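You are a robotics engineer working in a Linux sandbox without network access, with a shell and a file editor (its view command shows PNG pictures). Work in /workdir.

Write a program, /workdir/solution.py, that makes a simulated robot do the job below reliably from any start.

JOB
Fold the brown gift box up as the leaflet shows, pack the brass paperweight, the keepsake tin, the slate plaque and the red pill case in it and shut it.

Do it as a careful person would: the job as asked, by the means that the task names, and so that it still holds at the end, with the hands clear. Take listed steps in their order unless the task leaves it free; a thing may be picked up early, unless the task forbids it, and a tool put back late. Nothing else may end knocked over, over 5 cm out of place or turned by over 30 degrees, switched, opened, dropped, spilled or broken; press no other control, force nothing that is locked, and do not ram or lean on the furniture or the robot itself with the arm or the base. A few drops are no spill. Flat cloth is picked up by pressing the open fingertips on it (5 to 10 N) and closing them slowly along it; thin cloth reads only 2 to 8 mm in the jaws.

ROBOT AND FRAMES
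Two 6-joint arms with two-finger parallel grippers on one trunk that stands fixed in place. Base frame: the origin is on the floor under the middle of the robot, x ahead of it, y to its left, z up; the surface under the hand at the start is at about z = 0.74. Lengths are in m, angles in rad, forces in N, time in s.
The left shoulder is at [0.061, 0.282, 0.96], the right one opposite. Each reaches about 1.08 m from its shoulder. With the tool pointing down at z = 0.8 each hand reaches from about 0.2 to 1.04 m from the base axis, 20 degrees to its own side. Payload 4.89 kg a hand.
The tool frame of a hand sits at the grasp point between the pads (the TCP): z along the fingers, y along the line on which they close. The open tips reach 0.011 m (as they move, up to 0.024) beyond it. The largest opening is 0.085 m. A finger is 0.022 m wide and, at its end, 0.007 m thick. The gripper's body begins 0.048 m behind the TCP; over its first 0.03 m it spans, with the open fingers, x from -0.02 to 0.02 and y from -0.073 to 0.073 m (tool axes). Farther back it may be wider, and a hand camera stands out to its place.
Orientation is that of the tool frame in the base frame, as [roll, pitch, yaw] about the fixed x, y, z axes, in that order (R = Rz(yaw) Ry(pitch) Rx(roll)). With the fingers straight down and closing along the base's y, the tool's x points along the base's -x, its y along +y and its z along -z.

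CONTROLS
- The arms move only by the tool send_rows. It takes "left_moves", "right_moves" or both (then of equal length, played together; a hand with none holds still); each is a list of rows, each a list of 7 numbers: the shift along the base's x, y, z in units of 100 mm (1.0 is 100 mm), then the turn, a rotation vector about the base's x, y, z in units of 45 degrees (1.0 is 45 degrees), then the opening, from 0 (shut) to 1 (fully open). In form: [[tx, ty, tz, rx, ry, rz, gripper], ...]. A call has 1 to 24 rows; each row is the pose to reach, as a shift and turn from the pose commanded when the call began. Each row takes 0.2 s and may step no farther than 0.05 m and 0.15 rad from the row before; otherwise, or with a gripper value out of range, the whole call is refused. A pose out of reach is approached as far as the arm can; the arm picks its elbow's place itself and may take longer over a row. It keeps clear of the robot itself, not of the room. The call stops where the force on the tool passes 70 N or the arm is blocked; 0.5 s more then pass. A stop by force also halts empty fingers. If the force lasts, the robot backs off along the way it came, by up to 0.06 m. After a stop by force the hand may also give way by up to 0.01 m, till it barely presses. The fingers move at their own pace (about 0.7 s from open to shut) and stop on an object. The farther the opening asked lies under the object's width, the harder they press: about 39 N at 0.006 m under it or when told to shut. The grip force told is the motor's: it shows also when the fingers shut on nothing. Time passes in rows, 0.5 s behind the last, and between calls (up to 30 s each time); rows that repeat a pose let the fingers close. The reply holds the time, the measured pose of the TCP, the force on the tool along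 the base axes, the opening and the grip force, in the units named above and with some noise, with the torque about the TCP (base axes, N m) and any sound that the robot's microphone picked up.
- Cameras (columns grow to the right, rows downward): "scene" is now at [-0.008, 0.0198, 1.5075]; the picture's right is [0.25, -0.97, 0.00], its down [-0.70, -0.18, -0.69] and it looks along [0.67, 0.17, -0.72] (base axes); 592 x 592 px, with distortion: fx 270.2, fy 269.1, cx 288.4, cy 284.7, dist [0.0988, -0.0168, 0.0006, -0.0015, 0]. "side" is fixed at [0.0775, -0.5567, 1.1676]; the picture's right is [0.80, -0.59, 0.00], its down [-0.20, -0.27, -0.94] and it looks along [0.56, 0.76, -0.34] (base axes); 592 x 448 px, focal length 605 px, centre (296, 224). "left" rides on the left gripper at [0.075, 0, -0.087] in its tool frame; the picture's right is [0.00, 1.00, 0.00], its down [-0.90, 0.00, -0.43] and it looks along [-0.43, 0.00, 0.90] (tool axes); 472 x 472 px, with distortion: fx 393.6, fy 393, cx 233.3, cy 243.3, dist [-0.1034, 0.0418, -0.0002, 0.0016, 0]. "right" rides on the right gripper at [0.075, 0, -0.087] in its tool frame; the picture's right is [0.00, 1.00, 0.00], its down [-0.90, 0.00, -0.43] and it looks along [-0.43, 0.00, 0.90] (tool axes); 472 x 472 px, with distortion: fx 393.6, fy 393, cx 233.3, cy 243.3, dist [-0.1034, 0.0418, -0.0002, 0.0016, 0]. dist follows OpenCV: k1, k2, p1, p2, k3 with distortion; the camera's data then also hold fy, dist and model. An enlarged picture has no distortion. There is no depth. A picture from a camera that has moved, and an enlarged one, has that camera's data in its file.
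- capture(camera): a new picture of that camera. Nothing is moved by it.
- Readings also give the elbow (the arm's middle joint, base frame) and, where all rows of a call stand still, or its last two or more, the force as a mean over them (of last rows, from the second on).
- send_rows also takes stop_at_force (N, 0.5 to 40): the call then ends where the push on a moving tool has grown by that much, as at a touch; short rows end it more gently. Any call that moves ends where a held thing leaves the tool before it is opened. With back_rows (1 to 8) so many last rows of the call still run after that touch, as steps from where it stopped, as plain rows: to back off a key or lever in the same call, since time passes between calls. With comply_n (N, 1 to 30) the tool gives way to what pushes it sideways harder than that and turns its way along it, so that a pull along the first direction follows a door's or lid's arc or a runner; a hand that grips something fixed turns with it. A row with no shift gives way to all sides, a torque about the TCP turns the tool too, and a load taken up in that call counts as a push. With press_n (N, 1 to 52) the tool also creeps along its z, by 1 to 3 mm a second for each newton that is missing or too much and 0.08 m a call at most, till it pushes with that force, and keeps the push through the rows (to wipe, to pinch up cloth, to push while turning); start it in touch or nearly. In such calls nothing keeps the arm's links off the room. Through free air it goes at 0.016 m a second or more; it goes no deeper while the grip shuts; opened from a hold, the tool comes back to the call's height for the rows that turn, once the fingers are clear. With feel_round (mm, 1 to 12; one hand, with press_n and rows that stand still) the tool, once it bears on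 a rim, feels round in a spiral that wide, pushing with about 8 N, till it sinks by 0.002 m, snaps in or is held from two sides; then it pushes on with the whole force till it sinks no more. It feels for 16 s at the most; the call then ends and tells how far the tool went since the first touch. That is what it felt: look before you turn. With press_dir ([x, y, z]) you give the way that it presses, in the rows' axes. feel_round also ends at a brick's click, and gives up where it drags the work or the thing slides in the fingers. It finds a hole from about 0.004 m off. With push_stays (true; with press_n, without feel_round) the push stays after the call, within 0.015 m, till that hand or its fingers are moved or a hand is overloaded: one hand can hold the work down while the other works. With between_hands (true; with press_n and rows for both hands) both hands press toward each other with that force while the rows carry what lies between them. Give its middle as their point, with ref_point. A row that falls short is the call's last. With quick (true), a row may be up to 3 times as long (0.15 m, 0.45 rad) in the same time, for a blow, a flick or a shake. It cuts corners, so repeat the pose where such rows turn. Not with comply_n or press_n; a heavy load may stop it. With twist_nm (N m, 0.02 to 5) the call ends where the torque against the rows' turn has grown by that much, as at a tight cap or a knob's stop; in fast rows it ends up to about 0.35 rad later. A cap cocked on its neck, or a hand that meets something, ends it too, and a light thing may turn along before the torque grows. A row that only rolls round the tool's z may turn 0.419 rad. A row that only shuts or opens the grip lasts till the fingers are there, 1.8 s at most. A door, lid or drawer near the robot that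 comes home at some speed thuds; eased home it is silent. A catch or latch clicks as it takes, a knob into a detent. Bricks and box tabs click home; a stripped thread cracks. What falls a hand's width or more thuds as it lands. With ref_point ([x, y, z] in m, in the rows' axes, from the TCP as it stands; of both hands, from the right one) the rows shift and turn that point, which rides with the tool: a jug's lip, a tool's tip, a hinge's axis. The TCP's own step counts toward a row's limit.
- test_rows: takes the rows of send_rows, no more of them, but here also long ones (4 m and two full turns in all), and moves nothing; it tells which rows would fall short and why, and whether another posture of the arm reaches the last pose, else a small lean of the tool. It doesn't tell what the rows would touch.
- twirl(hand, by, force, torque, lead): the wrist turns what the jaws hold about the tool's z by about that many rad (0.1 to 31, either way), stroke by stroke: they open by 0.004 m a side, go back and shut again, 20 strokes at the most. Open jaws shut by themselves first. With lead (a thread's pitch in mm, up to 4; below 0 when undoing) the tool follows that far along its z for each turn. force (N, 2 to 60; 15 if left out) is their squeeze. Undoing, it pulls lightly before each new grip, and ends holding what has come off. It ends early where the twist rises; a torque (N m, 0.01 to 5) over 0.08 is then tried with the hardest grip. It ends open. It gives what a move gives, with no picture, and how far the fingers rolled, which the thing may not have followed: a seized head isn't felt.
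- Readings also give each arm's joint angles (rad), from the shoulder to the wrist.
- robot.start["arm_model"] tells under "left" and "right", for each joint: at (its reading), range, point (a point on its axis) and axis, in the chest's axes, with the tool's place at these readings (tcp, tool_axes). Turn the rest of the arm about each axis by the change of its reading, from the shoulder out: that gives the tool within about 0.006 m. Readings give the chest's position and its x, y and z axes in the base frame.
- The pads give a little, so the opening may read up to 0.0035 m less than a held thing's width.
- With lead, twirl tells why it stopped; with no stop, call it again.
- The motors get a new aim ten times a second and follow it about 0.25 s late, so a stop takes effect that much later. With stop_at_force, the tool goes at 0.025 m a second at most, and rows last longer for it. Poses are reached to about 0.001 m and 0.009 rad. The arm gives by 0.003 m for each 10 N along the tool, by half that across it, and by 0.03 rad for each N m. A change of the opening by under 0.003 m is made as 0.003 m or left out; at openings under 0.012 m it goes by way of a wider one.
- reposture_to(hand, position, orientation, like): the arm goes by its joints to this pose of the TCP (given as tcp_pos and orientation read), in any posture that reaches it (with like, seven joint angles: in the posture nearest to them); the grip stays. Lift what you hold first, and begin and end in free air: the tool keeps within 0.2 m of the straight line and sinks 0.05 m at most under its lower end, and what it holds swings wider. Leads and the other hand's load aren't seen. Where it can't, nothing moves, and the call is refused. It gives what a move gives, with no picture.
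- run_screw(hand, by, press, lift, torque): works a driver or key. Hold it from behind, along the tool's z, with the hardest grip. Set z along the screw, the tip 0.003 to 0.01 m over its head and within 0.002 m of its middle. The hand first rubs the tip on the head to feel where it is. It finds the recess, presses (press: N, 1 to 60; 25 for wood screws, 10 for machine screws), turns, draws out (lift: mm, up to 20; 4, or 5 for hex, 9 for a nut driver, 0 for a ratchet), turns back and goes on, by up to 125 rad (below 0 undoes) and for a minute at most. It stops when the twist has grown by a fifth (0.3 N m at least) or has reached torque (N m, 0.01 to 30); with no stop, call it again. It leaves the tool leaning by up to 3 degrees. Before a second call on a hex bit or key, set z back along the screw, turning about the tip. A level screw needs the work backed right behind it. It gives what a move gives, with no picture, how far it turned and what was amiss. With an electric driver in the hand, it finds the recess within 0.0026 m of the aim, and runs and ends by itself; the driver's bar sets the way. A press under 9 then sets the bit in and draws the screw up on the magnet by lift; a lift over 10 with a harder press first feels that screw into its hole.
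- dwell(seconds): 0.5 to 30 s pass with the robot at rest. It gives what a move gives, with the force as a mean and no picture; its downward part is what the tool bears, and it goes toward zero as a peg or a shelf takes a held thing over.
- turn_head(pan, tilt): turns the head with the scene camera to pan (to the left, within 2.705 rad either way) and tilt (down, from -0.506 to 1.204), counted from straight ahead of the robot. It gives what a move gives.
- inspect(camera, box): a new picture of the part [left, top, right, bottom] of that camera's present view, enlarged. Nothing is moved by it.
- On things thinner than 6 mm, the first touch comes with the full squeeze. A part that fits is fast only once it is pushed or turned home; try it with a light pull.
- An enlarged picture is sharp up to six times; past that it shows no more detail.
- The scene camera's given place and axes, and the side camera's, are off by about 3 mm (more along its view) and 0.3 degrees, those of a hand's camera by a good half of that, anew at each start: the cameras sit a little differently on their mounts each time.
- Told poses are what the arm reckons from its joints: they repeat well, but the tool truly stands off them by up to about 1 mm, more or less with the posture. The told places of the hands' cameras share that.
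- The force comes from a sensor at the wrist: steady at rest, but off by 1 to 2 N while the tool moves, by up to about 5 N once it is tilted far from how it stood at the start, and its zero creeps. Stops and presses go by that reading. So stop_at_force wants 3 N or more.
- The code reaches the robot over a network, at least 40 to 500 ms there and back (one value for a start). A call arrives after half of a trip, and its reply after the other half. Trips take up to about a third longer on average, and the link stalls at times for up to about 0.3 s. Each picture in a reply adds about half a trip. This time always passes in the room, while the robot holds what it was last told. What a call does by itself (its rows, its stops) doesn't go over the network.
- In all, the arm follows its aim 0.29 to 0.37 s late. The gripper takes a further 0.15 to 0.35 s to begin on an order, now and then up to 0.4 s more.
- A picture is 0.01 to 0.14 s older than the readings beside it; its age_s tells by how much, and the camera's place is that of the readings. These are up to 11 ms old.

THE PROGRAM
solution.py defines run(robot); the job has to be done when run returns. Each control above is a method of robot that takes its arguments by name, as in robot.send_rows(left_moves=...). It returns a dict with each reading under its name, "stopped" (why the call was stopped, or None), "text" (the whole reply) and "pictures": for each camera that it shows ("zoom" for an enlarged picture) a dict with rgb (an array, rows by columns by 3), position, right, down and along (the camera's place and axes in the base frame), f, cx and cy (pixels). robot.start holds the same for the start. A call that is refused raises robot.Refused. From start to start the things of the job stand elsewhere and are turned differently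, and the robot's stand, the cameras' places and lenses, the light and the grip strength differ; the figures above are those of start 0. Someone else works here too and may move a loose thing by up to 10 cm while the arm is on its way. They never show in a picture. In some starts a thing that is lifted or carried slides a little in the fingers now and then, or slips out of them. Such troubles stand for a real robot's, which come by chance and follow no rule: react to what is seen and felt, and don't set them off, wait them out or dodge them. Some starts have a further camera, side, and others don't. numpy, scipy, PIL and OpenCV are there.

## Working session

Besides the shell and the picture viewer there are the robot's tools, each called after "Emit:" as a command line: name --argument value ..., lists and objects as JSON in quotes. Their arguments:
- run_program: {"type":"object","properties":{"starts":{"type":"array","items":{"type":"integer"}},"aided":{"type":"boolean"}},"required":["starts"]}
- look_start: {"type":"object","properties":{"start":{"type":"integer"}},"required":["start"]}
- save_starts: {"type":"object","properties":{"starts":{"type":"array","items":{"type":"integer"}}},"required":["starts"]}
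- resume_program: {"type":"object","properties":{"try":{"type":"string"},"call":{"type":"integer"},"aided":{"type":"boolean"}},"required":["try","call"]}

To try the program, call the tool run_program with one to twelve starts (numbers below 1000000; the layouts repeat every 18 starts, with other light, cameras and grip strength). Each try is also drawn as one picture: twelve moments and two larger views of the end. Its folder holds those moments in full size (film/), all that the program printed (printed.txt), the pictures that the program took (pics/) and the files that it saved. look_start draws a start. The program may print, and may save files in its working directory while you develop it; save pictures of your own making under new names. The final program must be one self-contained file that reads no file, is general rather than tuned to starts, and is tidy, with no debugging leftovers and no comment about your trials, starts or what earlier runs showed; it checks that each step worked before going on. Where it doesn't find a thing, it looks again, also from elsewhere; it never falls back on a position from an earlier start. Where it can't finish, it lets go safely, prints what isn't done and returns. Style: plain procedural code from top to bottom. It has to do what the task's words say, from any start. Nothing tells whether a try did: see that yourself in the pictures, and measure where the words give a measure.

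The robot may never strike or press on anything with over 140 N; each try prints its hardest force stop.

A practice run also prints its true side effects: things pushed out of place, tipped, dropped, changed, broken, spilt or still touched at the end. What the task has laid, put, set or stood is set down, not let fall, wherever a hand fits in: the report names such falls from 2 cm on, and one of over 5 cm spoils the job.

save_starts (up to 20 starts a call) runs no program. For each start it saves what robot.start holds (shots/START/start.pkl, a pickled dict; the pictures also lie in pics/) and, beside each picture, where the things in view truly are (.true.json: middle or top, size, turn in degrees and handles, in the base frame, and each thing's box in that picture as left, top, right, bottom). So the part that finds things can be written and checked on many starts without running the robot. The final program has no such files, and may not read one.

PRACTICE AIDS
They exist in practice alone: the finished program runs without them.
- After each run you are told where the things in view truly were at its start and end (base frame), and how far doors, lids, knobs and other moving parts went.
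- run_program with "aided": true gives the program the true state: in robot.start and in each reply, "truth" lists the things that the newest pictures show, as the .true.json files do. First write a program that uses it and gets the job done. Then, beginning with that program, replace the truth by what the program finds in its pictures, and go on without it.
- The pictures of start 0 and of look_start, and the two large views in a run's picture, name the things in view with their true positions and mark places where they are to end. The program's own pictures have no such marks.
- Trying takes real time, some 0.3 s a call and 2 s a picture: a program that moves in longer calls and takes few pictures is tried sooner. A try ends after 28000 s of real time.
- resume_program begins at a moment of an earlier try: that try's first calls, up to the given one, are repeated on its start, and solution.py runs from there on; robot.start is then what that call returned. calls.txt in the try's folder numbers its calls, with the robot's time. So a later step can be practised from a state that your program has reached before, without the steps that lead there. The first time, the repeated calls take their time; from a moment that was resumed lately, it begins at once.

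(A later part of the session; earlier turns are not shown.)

```bash
cd /workdir/dev; wc -l p*.py; cat p1_base.py
```

```text
  261 p1_base.py
  278 p2_see.py
  227 p3_prep.py
  298 p4_fold.py
   68 p5_run.py
 1132 total
"""Folds the gift box as its leaflet shows, packs the four gifts and shuts it.

Lengths are in mm and angles in degrees. The box frame lies under the middle of the box's floor:
u points to its right side, v to its lid, z up. A side s is 1 for right and -1 for left.
A pose is (position of the TCP, axes of the tool, opening).
"""
from types import SimpleNamespace

import cv2
import numpy as np
from scipy.spatial.transform import Rotation

TABLE = 740.0
CARD = 3.0
DOWN = (0, 0, -1)
HAND = {1: 'right', -1: 'left'}
SIDE = {1: 'right side', -1: 'left side'}
WING = {1: 'right wing', -1: 'left wing'}
EAR = {(1, 1): 'right back ear', (1, -1): 'right front ear', (-1, 1): 'left back ear', (-1, -1): 'left front ear'}

# Each panel: the panel it hangs on, a point of their crease, the way out from it, and its outline.
# The floor and the back wall each count their bend from the table, about the crease between them.
PANELS = {
    'floor': (None, (0, 76.5), (0, -1), [(86.5, -76.5), (86.5, 76.5), (-86.5, 76.5), (-86.5, -76.5)]),
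    'front wall': ('floor', (0, -76.5), (0, -1), [(87.2, -76.5), (87.2, -128.3), (-87.2, -128.3), (-87.2, -76.5)]),
    'wall top': ('front wall', (0, -128.3), (0, -1), [(83, -128.3), (83, -135), (-83, -135), (-83, -128.3)]),
    'inner wall': ('wall top', (0, -135), (0, -1), [(82.5, -135), (80.3, -183.5), (-80.3, -183.5), (-82.5, -135)]),
    'back wall': (None, (0, 76.5), (0, 1), [(86, 76.5), (86, 128.3), (-86, 128.3), (-86, 76.5)]),
    'lid': ('back wall', (0, 128.3), (0, 1), [(82, 128.3), (82, 270), (-82, 270), (-82, 128.3)]),
    'flap': ('lid', (0, 270), (0, 1), [(76.5, 270), (76.5, 295), (65, 312.5), (-65, 312.5), (-76.5, 295), (-76.5, 270)]),
    **{SIDE[s]: ('floor', (s * 86.5, 0), (s, 0), [(s * 86.5, -74), (s * 136.3, -74), (s * 136.3, 74), (s * 86.5, 74)])
       for s in HAND},
    **{EAR[s, e]: (SIDE[s], (0, e * 73.5), (0, e), [(s * u, e * v) for u, v in (
        (88.8, 73.5), (134.5, 73.5), (134.5, 112.5), (125, 132.5), (88.8, 132.5))]) for s, e in EAR},
    **{WING[s]: ('lid', (s * 82, 0), (s, 0), [(s * u, v) for u, v in (
        (82, 135), (100, 146), (114, 162), (123.8, 181.5), (123.8, 247), (82, 263))]) for s in HAND},
}
MIDDLE = np.array([0, 63.0, 0])

# Each gift: length, width, height, and its place (u, v) in the box.
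GIFTS = {
    'brass paperweight': (42, 42, 17, (0, 31)),
    'keepsake tin': (50, 50, 18, (0, -25)),
    'slate plaque': (50, 40, 17, (-50, 2)),
    'red pill case': (66, 40, 17, (50, 2)),
}

# Where the middle of the blank is turned, and where the floor lies for folding the body and the lid.
TURNING_PLACE = np.array([530.0, 80.0])
BODY_PLACE = np.array([515.0, 70.0])
LID_PLACE = np.array([470.0, 60.0])
WORK_YAW = -90.0

S = SimpleNamespace()


# ---------------------------------------------------------------- geometry

def sin(a):
    return np.sin(np.radians(a))


def cos(a):
    return np.cos(np.radians(a))


def tan(a):
    return np.tan(np.radians(a))


def norm(v):
    return np.linalg.norm(v, axis=-1)


def unit(v):
    return np.asarray(v, float) / norm(v)


def wrapped(a, period=360):
    return (a + period / 2) % period - period / 2


def rotation(vector):
    return cv2.Rodrigues(np.asarray(vector, float))[0]


def rotation_vector(axes):
    return Rotation.from_matrix(axes).as_rotvec()


def yawed(a):
    return rotation([0, 0, np.radians(a)])


def set_box(xy, yaw):
    S.origin, S.yaw, S.axes = np.array([xy[0], xy[1], TABLE]), wrapped(yaw), yawed(yaw)


def place(p):
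    """From the box frame to the base frame."""
    return S.origin + np.asarray(p, float) @ S.axes.T


def prism(outline, height):
    return np.array([(x, y, z) for z in (0, height) for x, y in outline], float)


def box_solids(xy, yaw, bends):
    """The corners of every panel, for a box that lies at xy and has its creases bent so."""
    frames = {None: (yawed(yaw), np.array([xy[0], xy[1], TABLE]))}
    solids = []
    for name, (parent, root, out, outline) in PANELS.items():
        axes, origin = frames[parent]
        root = np.array([*root, CARD / 2])
        bent = axes @ rotation(np.radians(bends.get(name, 0)) * np.array([out[1], -out[0], 0]))
        frames[name] = bent, origin + axes @ root - bent @ root
        solids.append(prism(outline, CARD) @ bent.T + frames[name][1])
    return solids


# ---------------------------------------------------------------- moving the hands

def note(reply):
    S.reply = reply
    S.clicked = S.clicked or 'click' in reply['text']


def measured(s):
    return (np.array(S.reply[HAND[s] + '_tcp_pos']) * 1000,
            Rotation.from_euler('xyz', S.reply[HAND[s] + '_orientation']).as_matrix())


def force(s):
    return np.array(S.reply[HAND[s] + '_ft_force'])


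def gap(s):
    return S.reply[HAND[s] + '_opening'] * 1000


def tip_length(opening):
    """How far the fingertips reach beyond the TCP."""
    return np.sqrt(57.5 ** 2 - (opening / 2 - 5.7) ** 2) - 32.8


def pose(p, along, camera, opening=0.0, dx=0.0):
    """The fingertips at p (or their point dx toward the camera), all in the box frame."""
    z = unit(along)
    x = unit(camera - z * (z @ camera))
    axes = S.axes @ np.column_stack([x, np.cross(z, x), z])
    return place(p) - axes @ [dx, 0, tip_length(opening)], axes, opening


def upright(xy, z, azimuth, opening):
    """The fingertips z over the table point xy, the camera on the side given by azimuth."""
    return np.array([xy[0], xy[1], TABLE + z + tip_length(opening)]), yawed(azimuth) @ np.diag([1.0, -1, -1]), opening


def shifted(q, by):
    return q[0] + by, q[1], q[2]


def opened(q, opening):
    return q[0], q[1], opening


def over(q, z=130):
    return shifted(q, [0, 0, max(0, TABLE + z - q[0][2])])


def raised(s, z=130):
    return over(S.aim[s], z)


def bearing(s, axes):
    """The camera's azimuth, counted within the wrist's range."""
    stop = 25 if s > 0 else -20
    return (np.degrees(np.arctan2(axes[1, 0], axes[0, 0])) - stop) % 360 + stop


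def rows_through(s, poses, step):
    """Cuts the way through the poses into rows, turning the wrist the way that it is free to go."""
    rows, last = [], S.aim[s]
    for goal in poses:
        a, b = bearing(s, last[1]), bearing(s, goal[1])
        halfway = (last[0] + goal[0]) / 2, upright((0, 0), 0, (a + b) / 2, 0)[1], goal[2]
        for q in [halfway, goal] if abs(a - b) > 150 else [goal]:
            shift, turn = q[0] - last[0], rotation_vector(q[1] @ last[1].T)
            n = int(np.ceil(max(norm(shift) / step, norm(turn) / 0.145, 1e-3)))
            rows += [(last[0] + shift * i / n, rotation(turn * i / n) @ last[1], q[2]) for i in range(1, n + 1)]
            last = q
    return rows


def move(plan, step=45.0, **options):
    """Takes each hand of the plan through its poses. False after a light stop; a hard one raises RuntimeError."""
    for s in plan:
        if norm(measured(s)[0] - S.aim[s][0]) > 2.5 + 0.6 * norm(force(s)):
            S.aim[s] = (*measured(s), S.aim[s][2])
    rows = {s: rows_through(s, poses, step) for s, poses in plan.items()}
    count = max(map(len, rows.values()))
    for first in range(0, count, 24):
        moves = {}
        for s in rows:
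            part = (rows[s] + rows[s][-1:] * count)[first:min(count, first + 24)]
            position, axes, _ = S.aim[s]
            moves[HAND[s] + '_moves'] = [[*((p - position) / 100).tolist(),
                                          *(rotation_vector(r @ axes.T) / (np.pi / 4)).tolist(),
                                          float(np.clip(g / 85, 0, 1))] for p, r, g in part]
            S.aim[s] = part[-1]
        note(S.robot.send_rows(**moves, **options))
        stopped = S.reply['stopped']
        short = [s for s in HAND if stopped or HAND[s] + ' hand out of reach' in S.reply['text']]
        for s in short:
            S.aim[s] = (*measured(s), S.aim[s][2])
        if stopped and ('left the tool' in stopped or 'as much as was asked' in stopped):
            return False
        if short:
            raise RuntimeError(stopped or 'a pose was out of reach')
    return True


def wait(seconds):
    note(S.robot.dwell(seconds=seconds))


def park(*sides, z=200):
    """Out to the sides, clear of the box and of the head camera's view of it."""
    goals = {s: upright((480, 70 - s * 300), z, -s * 90, S.aim[s][2]) for s in sides}
    plan = {s: [raised(s, min(z, 150)), q] for s, q in goals.items() if norm(q[0] - S.aim[s][0]) > 20}
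    if plan:
        move(plan)


def stand_back(*sides):
    """Clear of the head camera's view of the whole table."""
    move({s: [raised(s, 200), upright((380, -s * 420), 260, -s * 90, 85)] for s in sides})


def leaning(s, u, v, z=CARD, lean=25):
    """Hand s shut, the edge of its fingertips at (u, v, z), leaning out to its own side."""
    return pose((u, v, z), (-s * sin(lean), 0, -cos(lean)), (s, 0, 0), dx=11)


def pressing(q, push):
    """The pose to ask for, so that the arm's give makes it press down with about that force at q."""
    return shifted(q, np.array([-0.11, 0, -0.44]) * push - [0, 0, 1])


def press(s, push):
    """Hand s presses down on what lies just under it, and keeps that push till it is moved."""
    move({s: [S.aim[s]] * 4}, press_n=push, push_stays=True, press_dir=[-0.25, 0, -1])
    S.aim[s] = pressing((measured(s)[0], *S.aim[s][1:]), push - 3)


def work(s, poses):
    """Takes hand s through the poses, and on to the last one if a light stop ends the way."""
    if not move({s: poses}):
        move({s: poses[-1:]})
```

```bash
cd /workdir/dev; cat p4_fold.py
```

```text
# ---------------------------------------------------------------- folding the body

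def take_hold(s, spot, *loose):
    """Hand s pins the card at the pose that spot gives, and the other one makes way. A strayed box is slid back."""
    for _ in range(4):
        if norm(measured(s)[0] - spot()[0]) > 22 or force(s)[2] < 18:
            move({s: [raised(s, 150), over(spot(), 150)]})
            if force(-s)[2] < 18:
                track_box(*loose)
            move({s: [over(spot(), 150), shifted(spot(), [0, 0, 30]), shifted(spot(), [1, 0, 5])]})
            press(s, 30)
        park(-s)
        track_box(*loose)
        stray = (LID_PLACE if S.built else BODY_PLACE) - S.origin[:2]
        if norm(stray) < 25:
            return
        move({s: [shifted(S.aim[s], [*stray * 1.15, 0])]}, step=12)
        set_box(S.origin[:2] + stray, S.yaw)
    raise RuntimeError('the box could not be slid to its place')


def pin_floor(s, v):
    take_hold(s, lambda: leaning(s, s * 40, v))


def edge_at(length, bend):
    """The lower corner of a panel's free edge: how far out from its crease, and how high."""
    return length * cos(bend) + CARD / 2 * sin(bend), length * sin(bend) + CARD / 2 * (1 - cos(bend))


def pusher(root, out):
    """The poses of a shut, upright hand whose fingers' narrow side is r out from a crease and z high."""
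    return lambda r, z: pose((root[0] + out[0] * r, root[1] + out[1] * r, z), DOWN, (*out, 0), dx=-11)


def nudge_up(s, panel, finger, length, push, bend, rise=1.0):
    """Pushes against the edge of a flat panel and lifts it by friction, till the hand feels that it came along."""
    arc = [edge_at(length, a) for a in np.linspace(0, bend, 5)[1:]]
    work(s, [raised(s), over(finger(length + 8, 40)), finger(length + 8, 40), finger(length + 6, 10)])
    for more in range(4 if S.bends.get(panel, 0) < 20 else 0):
        work(s, [finger(length + 2.7, -0.4)])
        free = force(s)[:2]
        work(s, [finger(length - push - more, 0)])
        work(s, [finger(r - push - more, z * rise) for r, z in arc])
        lifted = norm(force(s)[:2] - free) > 4.5
        work(s, [finger(length + 6, arc[-1][1]), finger(length + 6, 6)])
        if lifted:
            break
    work(s, [finger(length + 6, 1.5)])


def push_up(s, finger, length, drop):
    """Drives the fingertips under the lifted edge and pushes the panel upright."""
    work(s, [finger(edge_at(length, a)[0] - np.interp(a, [40, 70], [7.5, 4.5]), max(1.5, edge_at(length, a)[1] - drop))
             for a in np.linspace(13, 90, 9)])


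def overbend(s, finger, r, bend, seconds):
    """Bends an upright panel on and keeps it there, since card springs back by about two fifths."""
    arc = [finger(edge_at(r, a)[0] - 4 * sin(a), edge_at(r, a)[1] + 1.2 * cos(a))
           for a in np.linspace(90, bend, int((bend - 90) / 12) + 2)]
    work(s, arc)
    wait(seconds)
    work(s, arc[::-1] + [finger(32, r - 6), finger(32, r + 30)])


def fold_side(s):
    pin_floor(-s, 0)
    finger = pusher((s * 86.5, 0), (s, 0))
    nudge_up(s, SIDE[s], finger, 49.8, 7.5, 36)
    push_up(s, finger, 49.8, 9.2)
    overbend(s, finger, 41, 151, 7)
    park(s)
    S.bends.update({EAR[s, 1]: -12, EAR[s, -1]: -12})
    track_box(SIDE[s])
    return S.bends[SIDE[s]] > 65


def on_ear(s, e, bend):
    """The fingertips low on the outside of the ear at the end e of side s."""
    along = np.array([-s * sin(bend), e * cos(bend), 0])
    inward = np.array([-s * cos(bend), -e * sin(bend), 0])
    lean = np.interp(bend, [100, 146], [14, 6])
    return pose(np.array([s * 88, e * 73.5, 10 + 11 * sin(bend)]) + 44 * along - CARD / 2 * inward,
                inward * tan(lean) + DOWN, e * inward, dx=e * 11)


def fold_ears(s):
    pin_floor(-s, 0 if s < 0 else 30)
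    for e in (1, -1):
        if S.bends.get(EAR[s, e], 0) < 45:
            start = shifted(on_ear(s, e, 0), S.axes @ [s * 22, 0, 0])
            work(s, [raised(s, 100), over(start, 100), start])
            work(s, [on_ear(s, e, a) for a in np.linspace(0, 146, 12)])
            wait(6)
            work(s, [on_ear(s, e, a) for a in np.linspace(146, 75, 6)[1:]] + [over(on_ear(s, e, 75), 100)])
    work(s, [pose((s * 45, -45, 200), (-s * 0.15, 0, -1), (0, -1, 0))])
    view = hand_view(s, place(MIDDLE), 310)
    S.bends.update({SIDE[s]: 80, EAR[s, 1]: 85, EAR[s, -1]: 85})
    lies = S.origin, S.yaw
    fit_box(view)
    weight = card_weight(view, silhouette(view, box_solids(S.origin, S.yaw, S.bends)))
    for ear in EAR[s, 1], EAR[s, -1]:
        S.bends[ear] = max((85, -12), key=lambda bend: gathered(view, weight, box_solids(S.origin, S.yaw, {**S.bends, ear: bend})))
    set_box(*lies)
    park(s)
    return S.bends[EAR[s, 1]] > 0 and S.bends[EAR[s, -1]] > 0


def curl_front():
    """Creases the inner wall, so that it stands on the flat front wall."""
    pin_floor(-1, 30)
    nudge_up(1, 'inner wall', pusher((0, -131.5), (0, -1)), 50.8, 7, 45, rise=0.85)
    finger = pusher((0, -135), (0, -1))
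    push_up(1, finger, 47.3, 11.5)
    overbend(1, finger, 37, 144, 2)
    park(1)
    track_box('inner wall')
    return S.bends['inner wall'] > 55


def lift_front():
    """Creases the front wall by lifting it by the inner wall."""
    def grip(bend, slant, opening, r=28):
        v, z = -76.5 - 58.5 * cos(bend) - r * cos(slant), CARD / 2 + 58.5 * sin(bend) + r * sin(slant)
        return pose((25, v, z), (0, cos(slant), -sin(slant)), (1, 0, 0), opening)

    pin_floor(-1, 30)
    start = S.bends.get('front wall', 0)
    work(1, [over(grip(start, 78 + start * 0.4, 36)), grip(start, 78 + start * 0.4, 36)])
    work(1, [grip(start, 78 + start * 0.4, 0)])
    work(1, [grip(a, 78 + a * 0.4, 0) for a in np.linspace(start, 78, 8)[1:]])
    work(1, [grip(60, 102, 0), grip(45, 96, 0), grip(36, 105, 0)])
    work(1, [grip(36, 105, 40)])
    work(1, [grip(36, 105, 40, 70)])
    park(1)
    S.bends['inner wall'] = 69
    track_box('front wall')
    return S.bends['front wall'] > 22


def fork(v, z, lean, opening=28):
    """The right hand across the front wall, the edge of its outer fingertip at (v, z), leaning toward the robot."""
    return pose((19, v + opening / 2 * cos(lean), z + opening / 2 * sin(lean)), (0, sin(lean), -cos(lean)), (1, 0, 0), opening)


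def press_tabs():
    """Presses on the rolled wall. The right hand's pinch leads the tabs, but has to ease for the wall to sink."""
    top = leaning(-1, -55, -71.5, 57, 22)
    move({-1: [raised(-1, 110), over(top, 110), shifted(top, [1, 0, 6])]})
    press(-1, 52)
    for _ in range(3):
        work(1, [opened(S.aim[1], 16)])
        wait(3)
        work(1, [opened(S.aim[1], 0)])
        wait(0.5)
        if S.clicked:
            break
    move({-1: [shifted(top, [0, 0, 10]), over(top, 130)]})


def lock_front():
    """Stands the front wall up, rolls the inner wall over the ears and presses it down till its tabs click."""
    pin_floor(-1, 30)
    work(1, [over(fork(-168, 40, 45), 150), fork(-168, 40, 45), fork(-148, 25, 45)])
    work(1, [fork(-79.5 - 70 * cos(a), 55 * sin(a) - 10, 45) for a in np.linspace(36, 90, 7)])
    work(1, [fork(-79.5, 44, lean) for lean in np.linspace(38, 0, 6)] + [fork(-79.5, z, 0) for z in np.linspace(38, 7, 6)])
    work(1, [fork(-78.5, 7, 0, opening) for opening in (24, 24, 20, 20, 16, 16, 12, 12)] + [fork(-73.3, 7, 0, 0)] * 2)
    S.clicked = False
    if gap(1) < 13:
        press_tabs()
    if S.clicked:
        set_box(LID_PLACE, WORK_YAW)
        move({1: [fork(-73.3, 7, 0, 0)]}, step=12)
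    work(1, [opened(S.aim[1], 85)] * 3)
    park(*HAND)
    S.bends.update({'front wall': 90, 'wall top': 90, 'inner wall': 90, SIDE[1]: 88, SIDE[-1]: 88})
    track_box('front wall')
    S.built = S.bends['front wall'] > 75
    return S.built


# ---------------------------------------------------------------- folding and shutting the lid

def on_side_wall(s, tilt, opening, back=0):
    """Hand s on its side wall, with the body of the box tilted up about the back crease."""
    v, z = -86 - back * sin(35), 22 + back * cos(35)
    return pose((s * 86.5, 76.5 + v * cos(tilt) + z * sin(tilt), CARD / 2 - v * sin(tilt) + z * cos(tilt)),
                (0, sin(35 - tilt), -cos(35 - tilt)), (0, -1, 0), opening)


def pin_lid(s):
    """The right hand leans out to its side; the left one leans toward the robot too, to leave the flap free."""
    take_hold(s, lambda: leaning(1, 50, 212) if s > 0 else pose((-20, 188, CARD), (tan(18), tan(28), -1), (0, -1, 0), dx=11),
              'floor', 'back wall')


def crease_back():
    """Creases the back wall by swinging the body up against the pinned lid."""
    pin_lid(1)
    tilt = S.bends['floor']
    work(-1, [over(on_side_wall(-1, tilt, 30, 50)), on_side_wall(-1, tilt, 30, 50), on_side_wall(-1, tilt, 30)])
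    work(-1, [on_side_wall(-1, tilt, 0)])
    if move({-1: [on_side_wall(-1, a, 0) for a in np.linspace(tilt, 88, 12)]}):
        wait(1)
        work(-1, [on_side_wall(-1, a, 0) for a in np.linspace(88, 38, 6)])
    release_at = S.aim[-1]
    work(-1, [opened(release_at, 30)])
    work(-1, [opened(shifted(release_at, -60 * release_at[1][:, 2]), 30)])
    S.bends['floor'] = 25
    pin_lid(1)
    return S.bends['floor'] > 10


def fold_wing(s):
    """Bends the wing just upright: it has to stay springy, for the wings' grip keeps the lid shut."""
    pin_lid(-s)
    finger = pusher((s * 82, 207), (s, 0))
    nudge_up(s, WING[s], finger, 41.8, 7.5, 38)
    push_up(s, finger, 41.8, 7.4)
    overbend(s, finger, 34, 92, 0.5)
    park(s)
    track_box(WING[s])
    return S.bends[WING[s]] > 35


def fold_flap():
    """Bends the flap a little past square, so that it clears the front wall as the lid comes down."""
    pin_lid(-1)
    finger, aside = pusher((-10, 270), (0, 1)), pose((200, 320, 130), DOWN, (1, 0, 0))
    work(1, [aside])
    nudge_up(1, 'flap', finger, 42.5, 7.5, 38)
    push_up(1, finger, 42.5, 7.6)
    overbend(1, finger, 34, 175, 7)
    work(1, [aside])
    park(1)
    track_box('flap')
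    return S.bends['flap'] > 85


def lower_body():
    """Lets the lid go and presses the floor back on the table."""
    def on_floor(tilt):
        return pose((0, 76.5 - 60 * cos(tilt) + CARD / 2 * sin(tilt), CARD + 60 * sin(tilt)), DOWN, (-1, 0, 0))

    park(*HAND)
    move({-1: [over(on_floor(50), 200), on_floor(50)]})
    move({-1: [on_floor(a) for a in np.linspace(50, -2, 14)] + [on_floor(-2), on_floor(10)]})
    park(-1)
    S.bends['floor'], S.bends['back wall'] = 0, S.bends['floor'] + S.bends['back wall']
    track_box('back wall', 'floor')
    return S.bends['floor'] < 5


def on_wing(s, back, lid, wing, out=0):
    """Hand s on the outside of its wing, with the back wall, the lid and the wing bent so."""
    slope, under = back + lid, 22 * sin(wing)
    return pose((s * (83.5 + 22 * cos(wing) + out), 76.5 + 51.8 * cos(back) + 112 * cos(slope) - under * sin(slope),
                 CARD / 2 + 51.8 * sin(back) + 112 * sin(slope) + under * cos(slope)),
                (-s * tan(28), 0, -1), (s, 0, 0), dx=-11)


def on_lid(z):
    return pose((25, -35, z), (-0.15, 0, -1), (1, 0, 0))


def guide_lid():
    """Squeezes the wings in from both sides and carries the lid over by them, till they are inside the walls."""
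    back, lid = S.bends['back wall'], S.bends.get('lid', 0)
    start = {s: on_wing(s, back, lid, 55, out=35) for s in HAND}
    move({s: [raised(s, 160), over(start[s], 160), start[s]] for s in HAND})
    move({s: [on_wing(s, back + rise, lid, wing) for rise, wing in ((0, 50), (3, 65), (5.5, 80), (8, 98))] for s in HAND})
    path = list(zip(np.linspace(back + 8, 93, 7), np.linspace(lid, max(lid, 22), 7)))[1:]
    move({s: [on_wing(s, b, a, 98) for b, a in path] for s in HAND})
    move({s: [on_wing(s, 93, a, 98) for a in np.linspace(max(lid, 22), 70, 8)[1:]] for s in HAND})
    aside = on_wing(1, 93, 70, 98, out=15)
    move({1: [aside, over(aside, 160), on_lid(135), on_lid(110)]})
    move({1: [on_lid(95)]})
    move({-1: [on_wing(-1, 93, 70, 98, out=15), on_wing(-1, 93, 60, 98, out=130)]})


def shut():
    """Shuts the lid, keeps it pressed till its creases have settled, and looks from the side whether it stays."""
    if S.bends.get('lid', 0) < 65:
        guide_lid()
    else:
        move({1: [raised(1, 160), on_lid(160), on_lid(110)]})
    move({1: [on_lid(70), on_lid(60), on_lid(54), on_lid(50)]})
    wait(10)
    move({1: [on_lid(60), on_lid(150)]})
    move({1: [pose((190, 0, 130), (-tan(25), 0, -1), (1, 0, 0), 85)], -1: [upright((380, 420), 260, 90, 85)]})
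    wait(4)
    S.bends.update({'back wall': 90, 'lid': 75, 'flap': 100, WING[1]: 88, WING[-1]: 88})
    agrees = fit_box(hand_view(1, place((-80, 0, 0)), 330), 'lid', 'back wall')
    park(1)
    return agrees > 0.55 and S.bends['lid'] + S.bends['back wall'] > 174
```

```bash
cd /workdir/dev; cat p2_see.py
```

```text
# ---------------------------------------------------------------- seeing

def project(picture, points):
    d = points / 1000 - picture['position']
    depth = np.maximum(d @ picture['along'], 1e-3)
    x, y = d @ picture['right'] / depth, d @ picture['down'] / depth
    if picture.get('dist') is not None:
        k1, k2, p1, p2, k3 = picture['dist']
        r2 = np.minimum(x * x + y * y, 2.5)
        gain = 1 + r2 * (k1 + r2 * (k2 + r2 * k3))
        x, y = (x * gain + 2 * p1 * x * y + p2 * (r2 + 2 * x * x), y * gain + 2 * p2 * x * y + p1 * (r2 + 2 * y * y))
    return np.stack([picture['f'] * x + picture['cx'], picture.get('fy', picture['f']) * y + picture['cy']], -1)


def overhead(picture, centre, half, scale, z=CARD, warp=np.eye(2, 3)):
    """The picture laid out on the level z round centre. The grid is askew, so that no edge runs along it."""
    n = int(2 * half / scale)
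    grid = yawed(17)[:2, :2] * scale
    first = centre[:2] - grid @ [n / 2, n / 2]
    xy = np.stack(np.meshgrid(np.arange(n), np.arange(n)), -1) @ grid.T + first
    points = np.dstack([xy @ warp[:, :2].T + warp[:, 2], np.full((n, n), TABLE + z)])
    rgb = cv2.remap(np.asarray(picture['rgb'], np.float32), project(picture, points).astype(np.float32), None, cv2.INTER_LINEAR)
    return SimpleNamespace(rgb=rgb, log=np.log(rgb + 4), seen=rgb.max(2) > 0, xy=xy, z=TABLE + z, scale=scale,
                           first=first, to_grid=np.linalg.inv(grid), eye=np.array(picture['position']) * 1000)


def head_view(centre, half, scale=1.0, z=CARD):
    """An enlarged picture of the head camera, laid out on the table."""
    ring = project(S.lens, np.array([[centre[0] + half * cos(a), centre[1] + half * sin(a), TABLE] for a in range(0, 360, 30)]))
    size = np.array(S.lens['rgb'].shape[1::-1]) - 1
    side = min(np.ptp(ring, axis=0).max(), size.min())
    corner = np.clip((ring.min(0) + ring.max(0) - side) / 2, 0, size - side)
    reply = S.robot.inspect(camera='scene', box=[int(x) for x in (*corner, *(corner + side))])
    S.picture = reply['pictures']['zoom']
    return overhead(S.picture, centre, half, scale, z, S.warp)


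def hand_view(s, centre, half, scale=1.0, z=CARD):
    return overhead(S.robot.capture(camera=HAND[s])['pictures'][HAND[s]], centre, half, scale, z)


def silhouette(view, solids):
    """The cells of the view that the solids cover."""
    mask = np.zeros(view.seen.shape, np.uint8)
    for corners in solids:
        ray = corners - view.eye
        xy = view.eye[:2] + ray[:, :2] * (view.z - view.eye[2]) / ray[:, 2:]
        cells = np.round((xy - view.first) @ view.to_grid.T * 16).astype(np.int32)
        cv2.fillConvexPoly(mask, cv2.convexHull(cells), 1, cv2.LINE_8, 4)
    return mask


def grown(view, mask, by):
    return cv2.distanceTransform((mask == 0).astype(np.uint8), cv2.DIST_L2, 3) * view.scale <= by


def gathered(view, weight, solids):
    mask = silhouette(view, solids)
    return cv2.mean(weight, mask)[0] * cv2.countNonZero(mask)


def best_fit(score, values, steps):
    """Changes the values, in ever finer steps, till their score is highest."""
    values, steps = np.array(values, float), np.diag(np.array(steps, float))
    best = score(values)
    for _ in range(6):
        for _ in range(20):
            before = best
            for step in (*steps, *-steps):
                trial = score(values + step)
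                if trial > best:
                    values, best = values + step, trial
            if best == before:
                break
        steps /= 2
    return values


def warmth(view):
    return view.log[..., 0] - view.log[..., 2]


def card_weight(view, expected):
    """1 on card, -1 on the table, and 0 where a dark hand or the picture's edge hides both."""
    light = view.log.mean(2)
    inside = view.seen & (expected > 0)
    around = view.seen & grown(view, expected, 60) & ~inside
    card, table = np.percentile(warmth(view)[inside], 70), np.percentile(warmth(view)[around], 40)
    weight = np.clip((2 * warmth(view) - card - table) / max(card - table, 0.2) * 1.5, -1, 1)
    hidden = (light < np.percentile(light[around], 70) - 0.75) & (weight < 0)
    return np.where(view.seen & ~hidden, weight, 0).astype(np.float32)


def agreement(view, weight, solids):
    """Near 1 if there is card just inside the solids' outline and table just outside."""
    mask = silhouette(view, solids)
    inner, outer = grown(view, 1 - mask, 8) & (mask > 0), grown(view, mask, 8) & (mask == 0)
    return (weight[inner].sum() - weight[outer].sum()) / max(1, np.abs(weight[inner | outer]).sum())


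def fit_box(view, *loose):
    """Fits the place of the box, and the bends of the loose panels, to the view. Tells how well it agrees."""
    def solids_of(x):
        return box_solids(x[:2], x[2], {**S.bends, **dict(zip(loose, x[3:]))})

    def score(x):
        return gathered(view, weight, solids_of(x)) if min(x[3:], default=0) >= 0 else -np.inf

    values = [*S.origin[:2], S.yaw, *(S.bends.get(name, 0) for name in loose)]
    weight = card_weight(view, silhouette(view, solids_of(values)))
    for _ in range(2 if loose else 1):
        for i in range(3, len(values)):
            values = max(([*values[:i], bend, *values[i + 1:]] for bend in (values[i], *range(0, 121, 8))), key=score)
        values = best_fit(score, values, [8, 8, 3] + [8] * len(loose))
    set_box(values[:2], values[2])
    S.bends.update(zip(loose, values[3:]))
    return agreement(view, weight, solids_of(values))


def search_box():
    """Sets the box to the place and yaw at which it matches the head camera's whole view best."""
    S.lens = S.robot.capture(camera='scene')['pictures']['scene']
    view = overhead(S.lens, np.array([600.0, 100.0]), 600, 4)
    level = np.median(warmth(view)[view.seen])
    weight = np.clip((warmth(view) - level) / 0.2 - 1, -1, 1) * view.seen
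    n, half = len(weight), int(290 / view.scale)
    middle = view.xy[n // 2, n // 2]
    best = -np.inf
    for yaw in range(0, 360, 4):
        offset = (yawed(yaw) @ MIDDLE)[:2]
        mask = silhouette(view, box_solids(middle - offset, yaw, S.bends))
        inner, outer = grown(view, 1 - mask, 25) & (mask > 0), grown(view, mask, 25) & (mask == 0)
        pattern = (0.3 * mask + 0.7 * inner - outer)[n // 2 - half:n // 2 + half + 1, n // 2 - half:n // 2 + half + 1]
        _, score, _, (column, row) = cv2.minMaxLoc(cv2.filter2D(weight.astype(np.float32), -1, pattern.astype(np.float32),
                                                                borderType=cv2.BORDER_CONSTANT))
        if score > best:
            best = score
            set_box(view.xy[row, column] - offset, yaw)


def blurred(view, image, by):
    return cv2.GaussianBlur(image.astype(np.float32), (0, 0), max(0.6, by / view.scale))


def slopes(view, blur):
    """The change of the colours' logarithms for each mm, along the columns and along the rows."""
    image = blurred(view, view.log, blur)
    return [cv2.Sobel(image, -1, dx, 1 - dx, scale=1 / 8 / view.scale) for dx in (1, 0)]


def bare_table(view):
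    """The cells of plain table top that hang together with those round the box."""
    across, along = slopes(view, 2)
    plain = (np.sqrt((across ** 2 + along ** 2).mean(2)) < 0.009) & view.seen
    plain = ~grown(view, ~plain, 5)
    box = silhouette(view, box_solids(S.origin, S.yaw, S.bends))
    labels = cv2.connectedComponents((plain & (box == 0)).astype(np.uint8), connectivity=4)[1]
    counts = np.bincount(labels[grown(view, box, 50)])
    counts[0] = 0
    return np.isin(labels, np.flatnonzero(counts > 0.1 * counts.sum()))


def match_gift(view, name, allowed, yaws):
    """Where, among the allowed cells, the gift's outline and colour match best: (match, xy, yaw)."""
    length, width, _, _ = GIFTS[name]
    across, along = slopes(view, 0.7)
    xx, yy, xy = (across ** 2).mean(2), (along ** 2).mean(2), (across * along).mean(2)
    strength = xx + yy + 0.012 ** 2
    edges = (xx - yy) / strength, 2 * xy / strength
    cool = view.seen & (warmth(view) <= np.percentile(warmth(view)[view.seen], 50))
    tint = view.log - np.median(view.log[cool], axis=0)
    red = np.clip((tint[..., 0] - tint[..., 1] - 0.3) / 0.3, 0, 1)
    yellow = np.clip((tint[..., 1] - tint[..., 2] - 0.3) / 0.2, 0, 1) * (1 - red)
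    grey = np.clip(2 - (tint[..., 0] - tint[..., 2]) / 0.17, 0, 1)
    colour = {'red pill case': red, 'brass paperweight': yellow}.get(name, grey)
    colour = np.minimum(1, blurred(view, colour, width / 4) * 2) * allowed
    n = int(length * 0.75 / view.scale)
    offsets = view.xy[:2 * n + 1, :2 * n + 1] - view.xy[n, n]
    best = (0, view.first, 0)
    for yaw in yaws if length > width else [0]:
        local = np.abs(offsets @ yawed(yaw)[:2, :2]) - [length / 2, width / 2]
        outside = local.max(2) if length > width else norm(offsets) - length / 2
        rim = np.exp(-0.5 * ((outside + 0.5) / max(1.0, view.scale * 0.7)) ** 2)
        angle = 2 * np.arctan2(*np.gradient(outside))
        match = sum(cv2.filter2D(e, -1, (rim * f(angle) / rim.sum()).astype(np.float32)) for e, f in zip(edges, (np.cos, np.sin)))
        _, score, _, (column, row) = cv2.minMaxLoc(match * colour)
        if score > best[0]:
            best = score, view.xy[row, column], yaw
    return best


def track_box(*loose):
    """Finds the box anew with the head camera, and with it the bends of the loose panels."""
    bends = dict(S.bends)
    if fit_box(head_view(place(MIDDLE), 310), *loose) < 0.68:
        S.bends = bends
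        search_box()
        if fit_box(head_view(place(MIDDLE), 310), *loose) < 0.55:
            raise RuntimeError('the box was not found as it should be')


def find_blank():
    """Looks for the flat blank, with other poses of the head if need be."""
    stand_back(*HAND)
    for pan in (0.1, 0.5, -0.4):
        S.reply = S.robot.turn_head(pan=pan, tilt=0.9)
        S.warp, S.bends = np.eye(2, 3), {}
        search_box()
        if fit_box(head_view(place(MIDDLE), 310)) > 0.6:
            return True
    return False


def note_gifts(view):
    """Adds the gifts that the view shows on the table or in the box to those found, the best match first."""
    allowed = silhouette(view, [S.table]) * view.seen
    matches = {}
    while len(S.gifts) < len(GIFTS):
        for xy, _ in S.gifts.values():
            allowed[norm(view.xy - xy) < 35] = 0
        for name in GIFTS.keys() - S.gifts.keys():
            if name not in matches or any(norm(matches[name][1] - xy) < 35 for xy, _ in S.gifts.values()):
                matches[name] = match_gift(view, name, allowed, range(0, 180, 6))
        name = max(matches, key=lambda name: matches[name][0])
        match, *lies = matches.pop(name)
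        if match < 0.5:
            break
        S.gifts[name] = lies


def find_gifts():
    """Finds the gifts with the head camera, and looks for missing ones from above. Gives the head's view."""
    stand_back(*HAND)
    view = head_view(np.array([620.0, 0.0]), 420, 1.6, 17)
    if S.table is None:
        outline = cv2.convexHull(view.xy[bare_table(view)].astype(np.float32))[:, 0]
        S.table = np.column_stack([outline, np.full(len(outline), view.z)])
    S.gifts = {}
    note_gifts(view)
    for s, xy in ((1, (720, -130)), (1, (480, -130)), (1, (480, 80)), (-1, (700, 100)), (-1, (480, 300))):
        if len(S.gifts) < len(GIFTS):
            move({s: [upright(xy, 320, -s * 90, 85)]})
            note_gifts(hand_view(s, np.array(xy, float), 300, 1.2, 17))
            stand_back(s)
    return view


def calibrate():
    """Corrects the cameras by the flat blank, as the right hand's camera sees it from two opposite sides."""
    stand_back(*HAND)
    track_box()
    middle = place(MIDDLE)
    head = overhead(S.picture, middle, 310, 1.0)
    seen = []
    for azimuth in (-90, 90):
        move({1: [upright(middle[:2] + [0, 90 * sin(azimuth)], 320, azimuth, 85)]})
        if fit_box(hand_view(1, middle, 310)) < 0.6:
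            return False
        seen.append(np.array([*S.origin[:2], S.yaw]))
    x, y, yaw = np.mean(seen, axis=0)
    set_box((x, y), yaw)
    S.hand_error[1] = yawed(90)[:2, :2] @ (seen[0] - seen[1])[:2] / 2
    solids = box_solids((x, y), yaw, {})
    weight = card_weight(head, silhouette(head, solids))

    def warp_of(p):
        stretch = np.reshape(p[2:], (2, 2))
        return np.column_stack([np.eye(2) + stretch, p[:2] - stretch @ middle[:2]])

    def score(p):
        warp = warp_of(p)
        return gathered(head, weight, [np.column_stack([c[:, :2] @ warp[:, :2].T + warp[:, 2], c[:, 2]]) for c in solids])

    S.warp = warp_of(best_fit(score, np.zeros(6), [6, 6] + [0.02] * 4))
    park(1)
    return True
```

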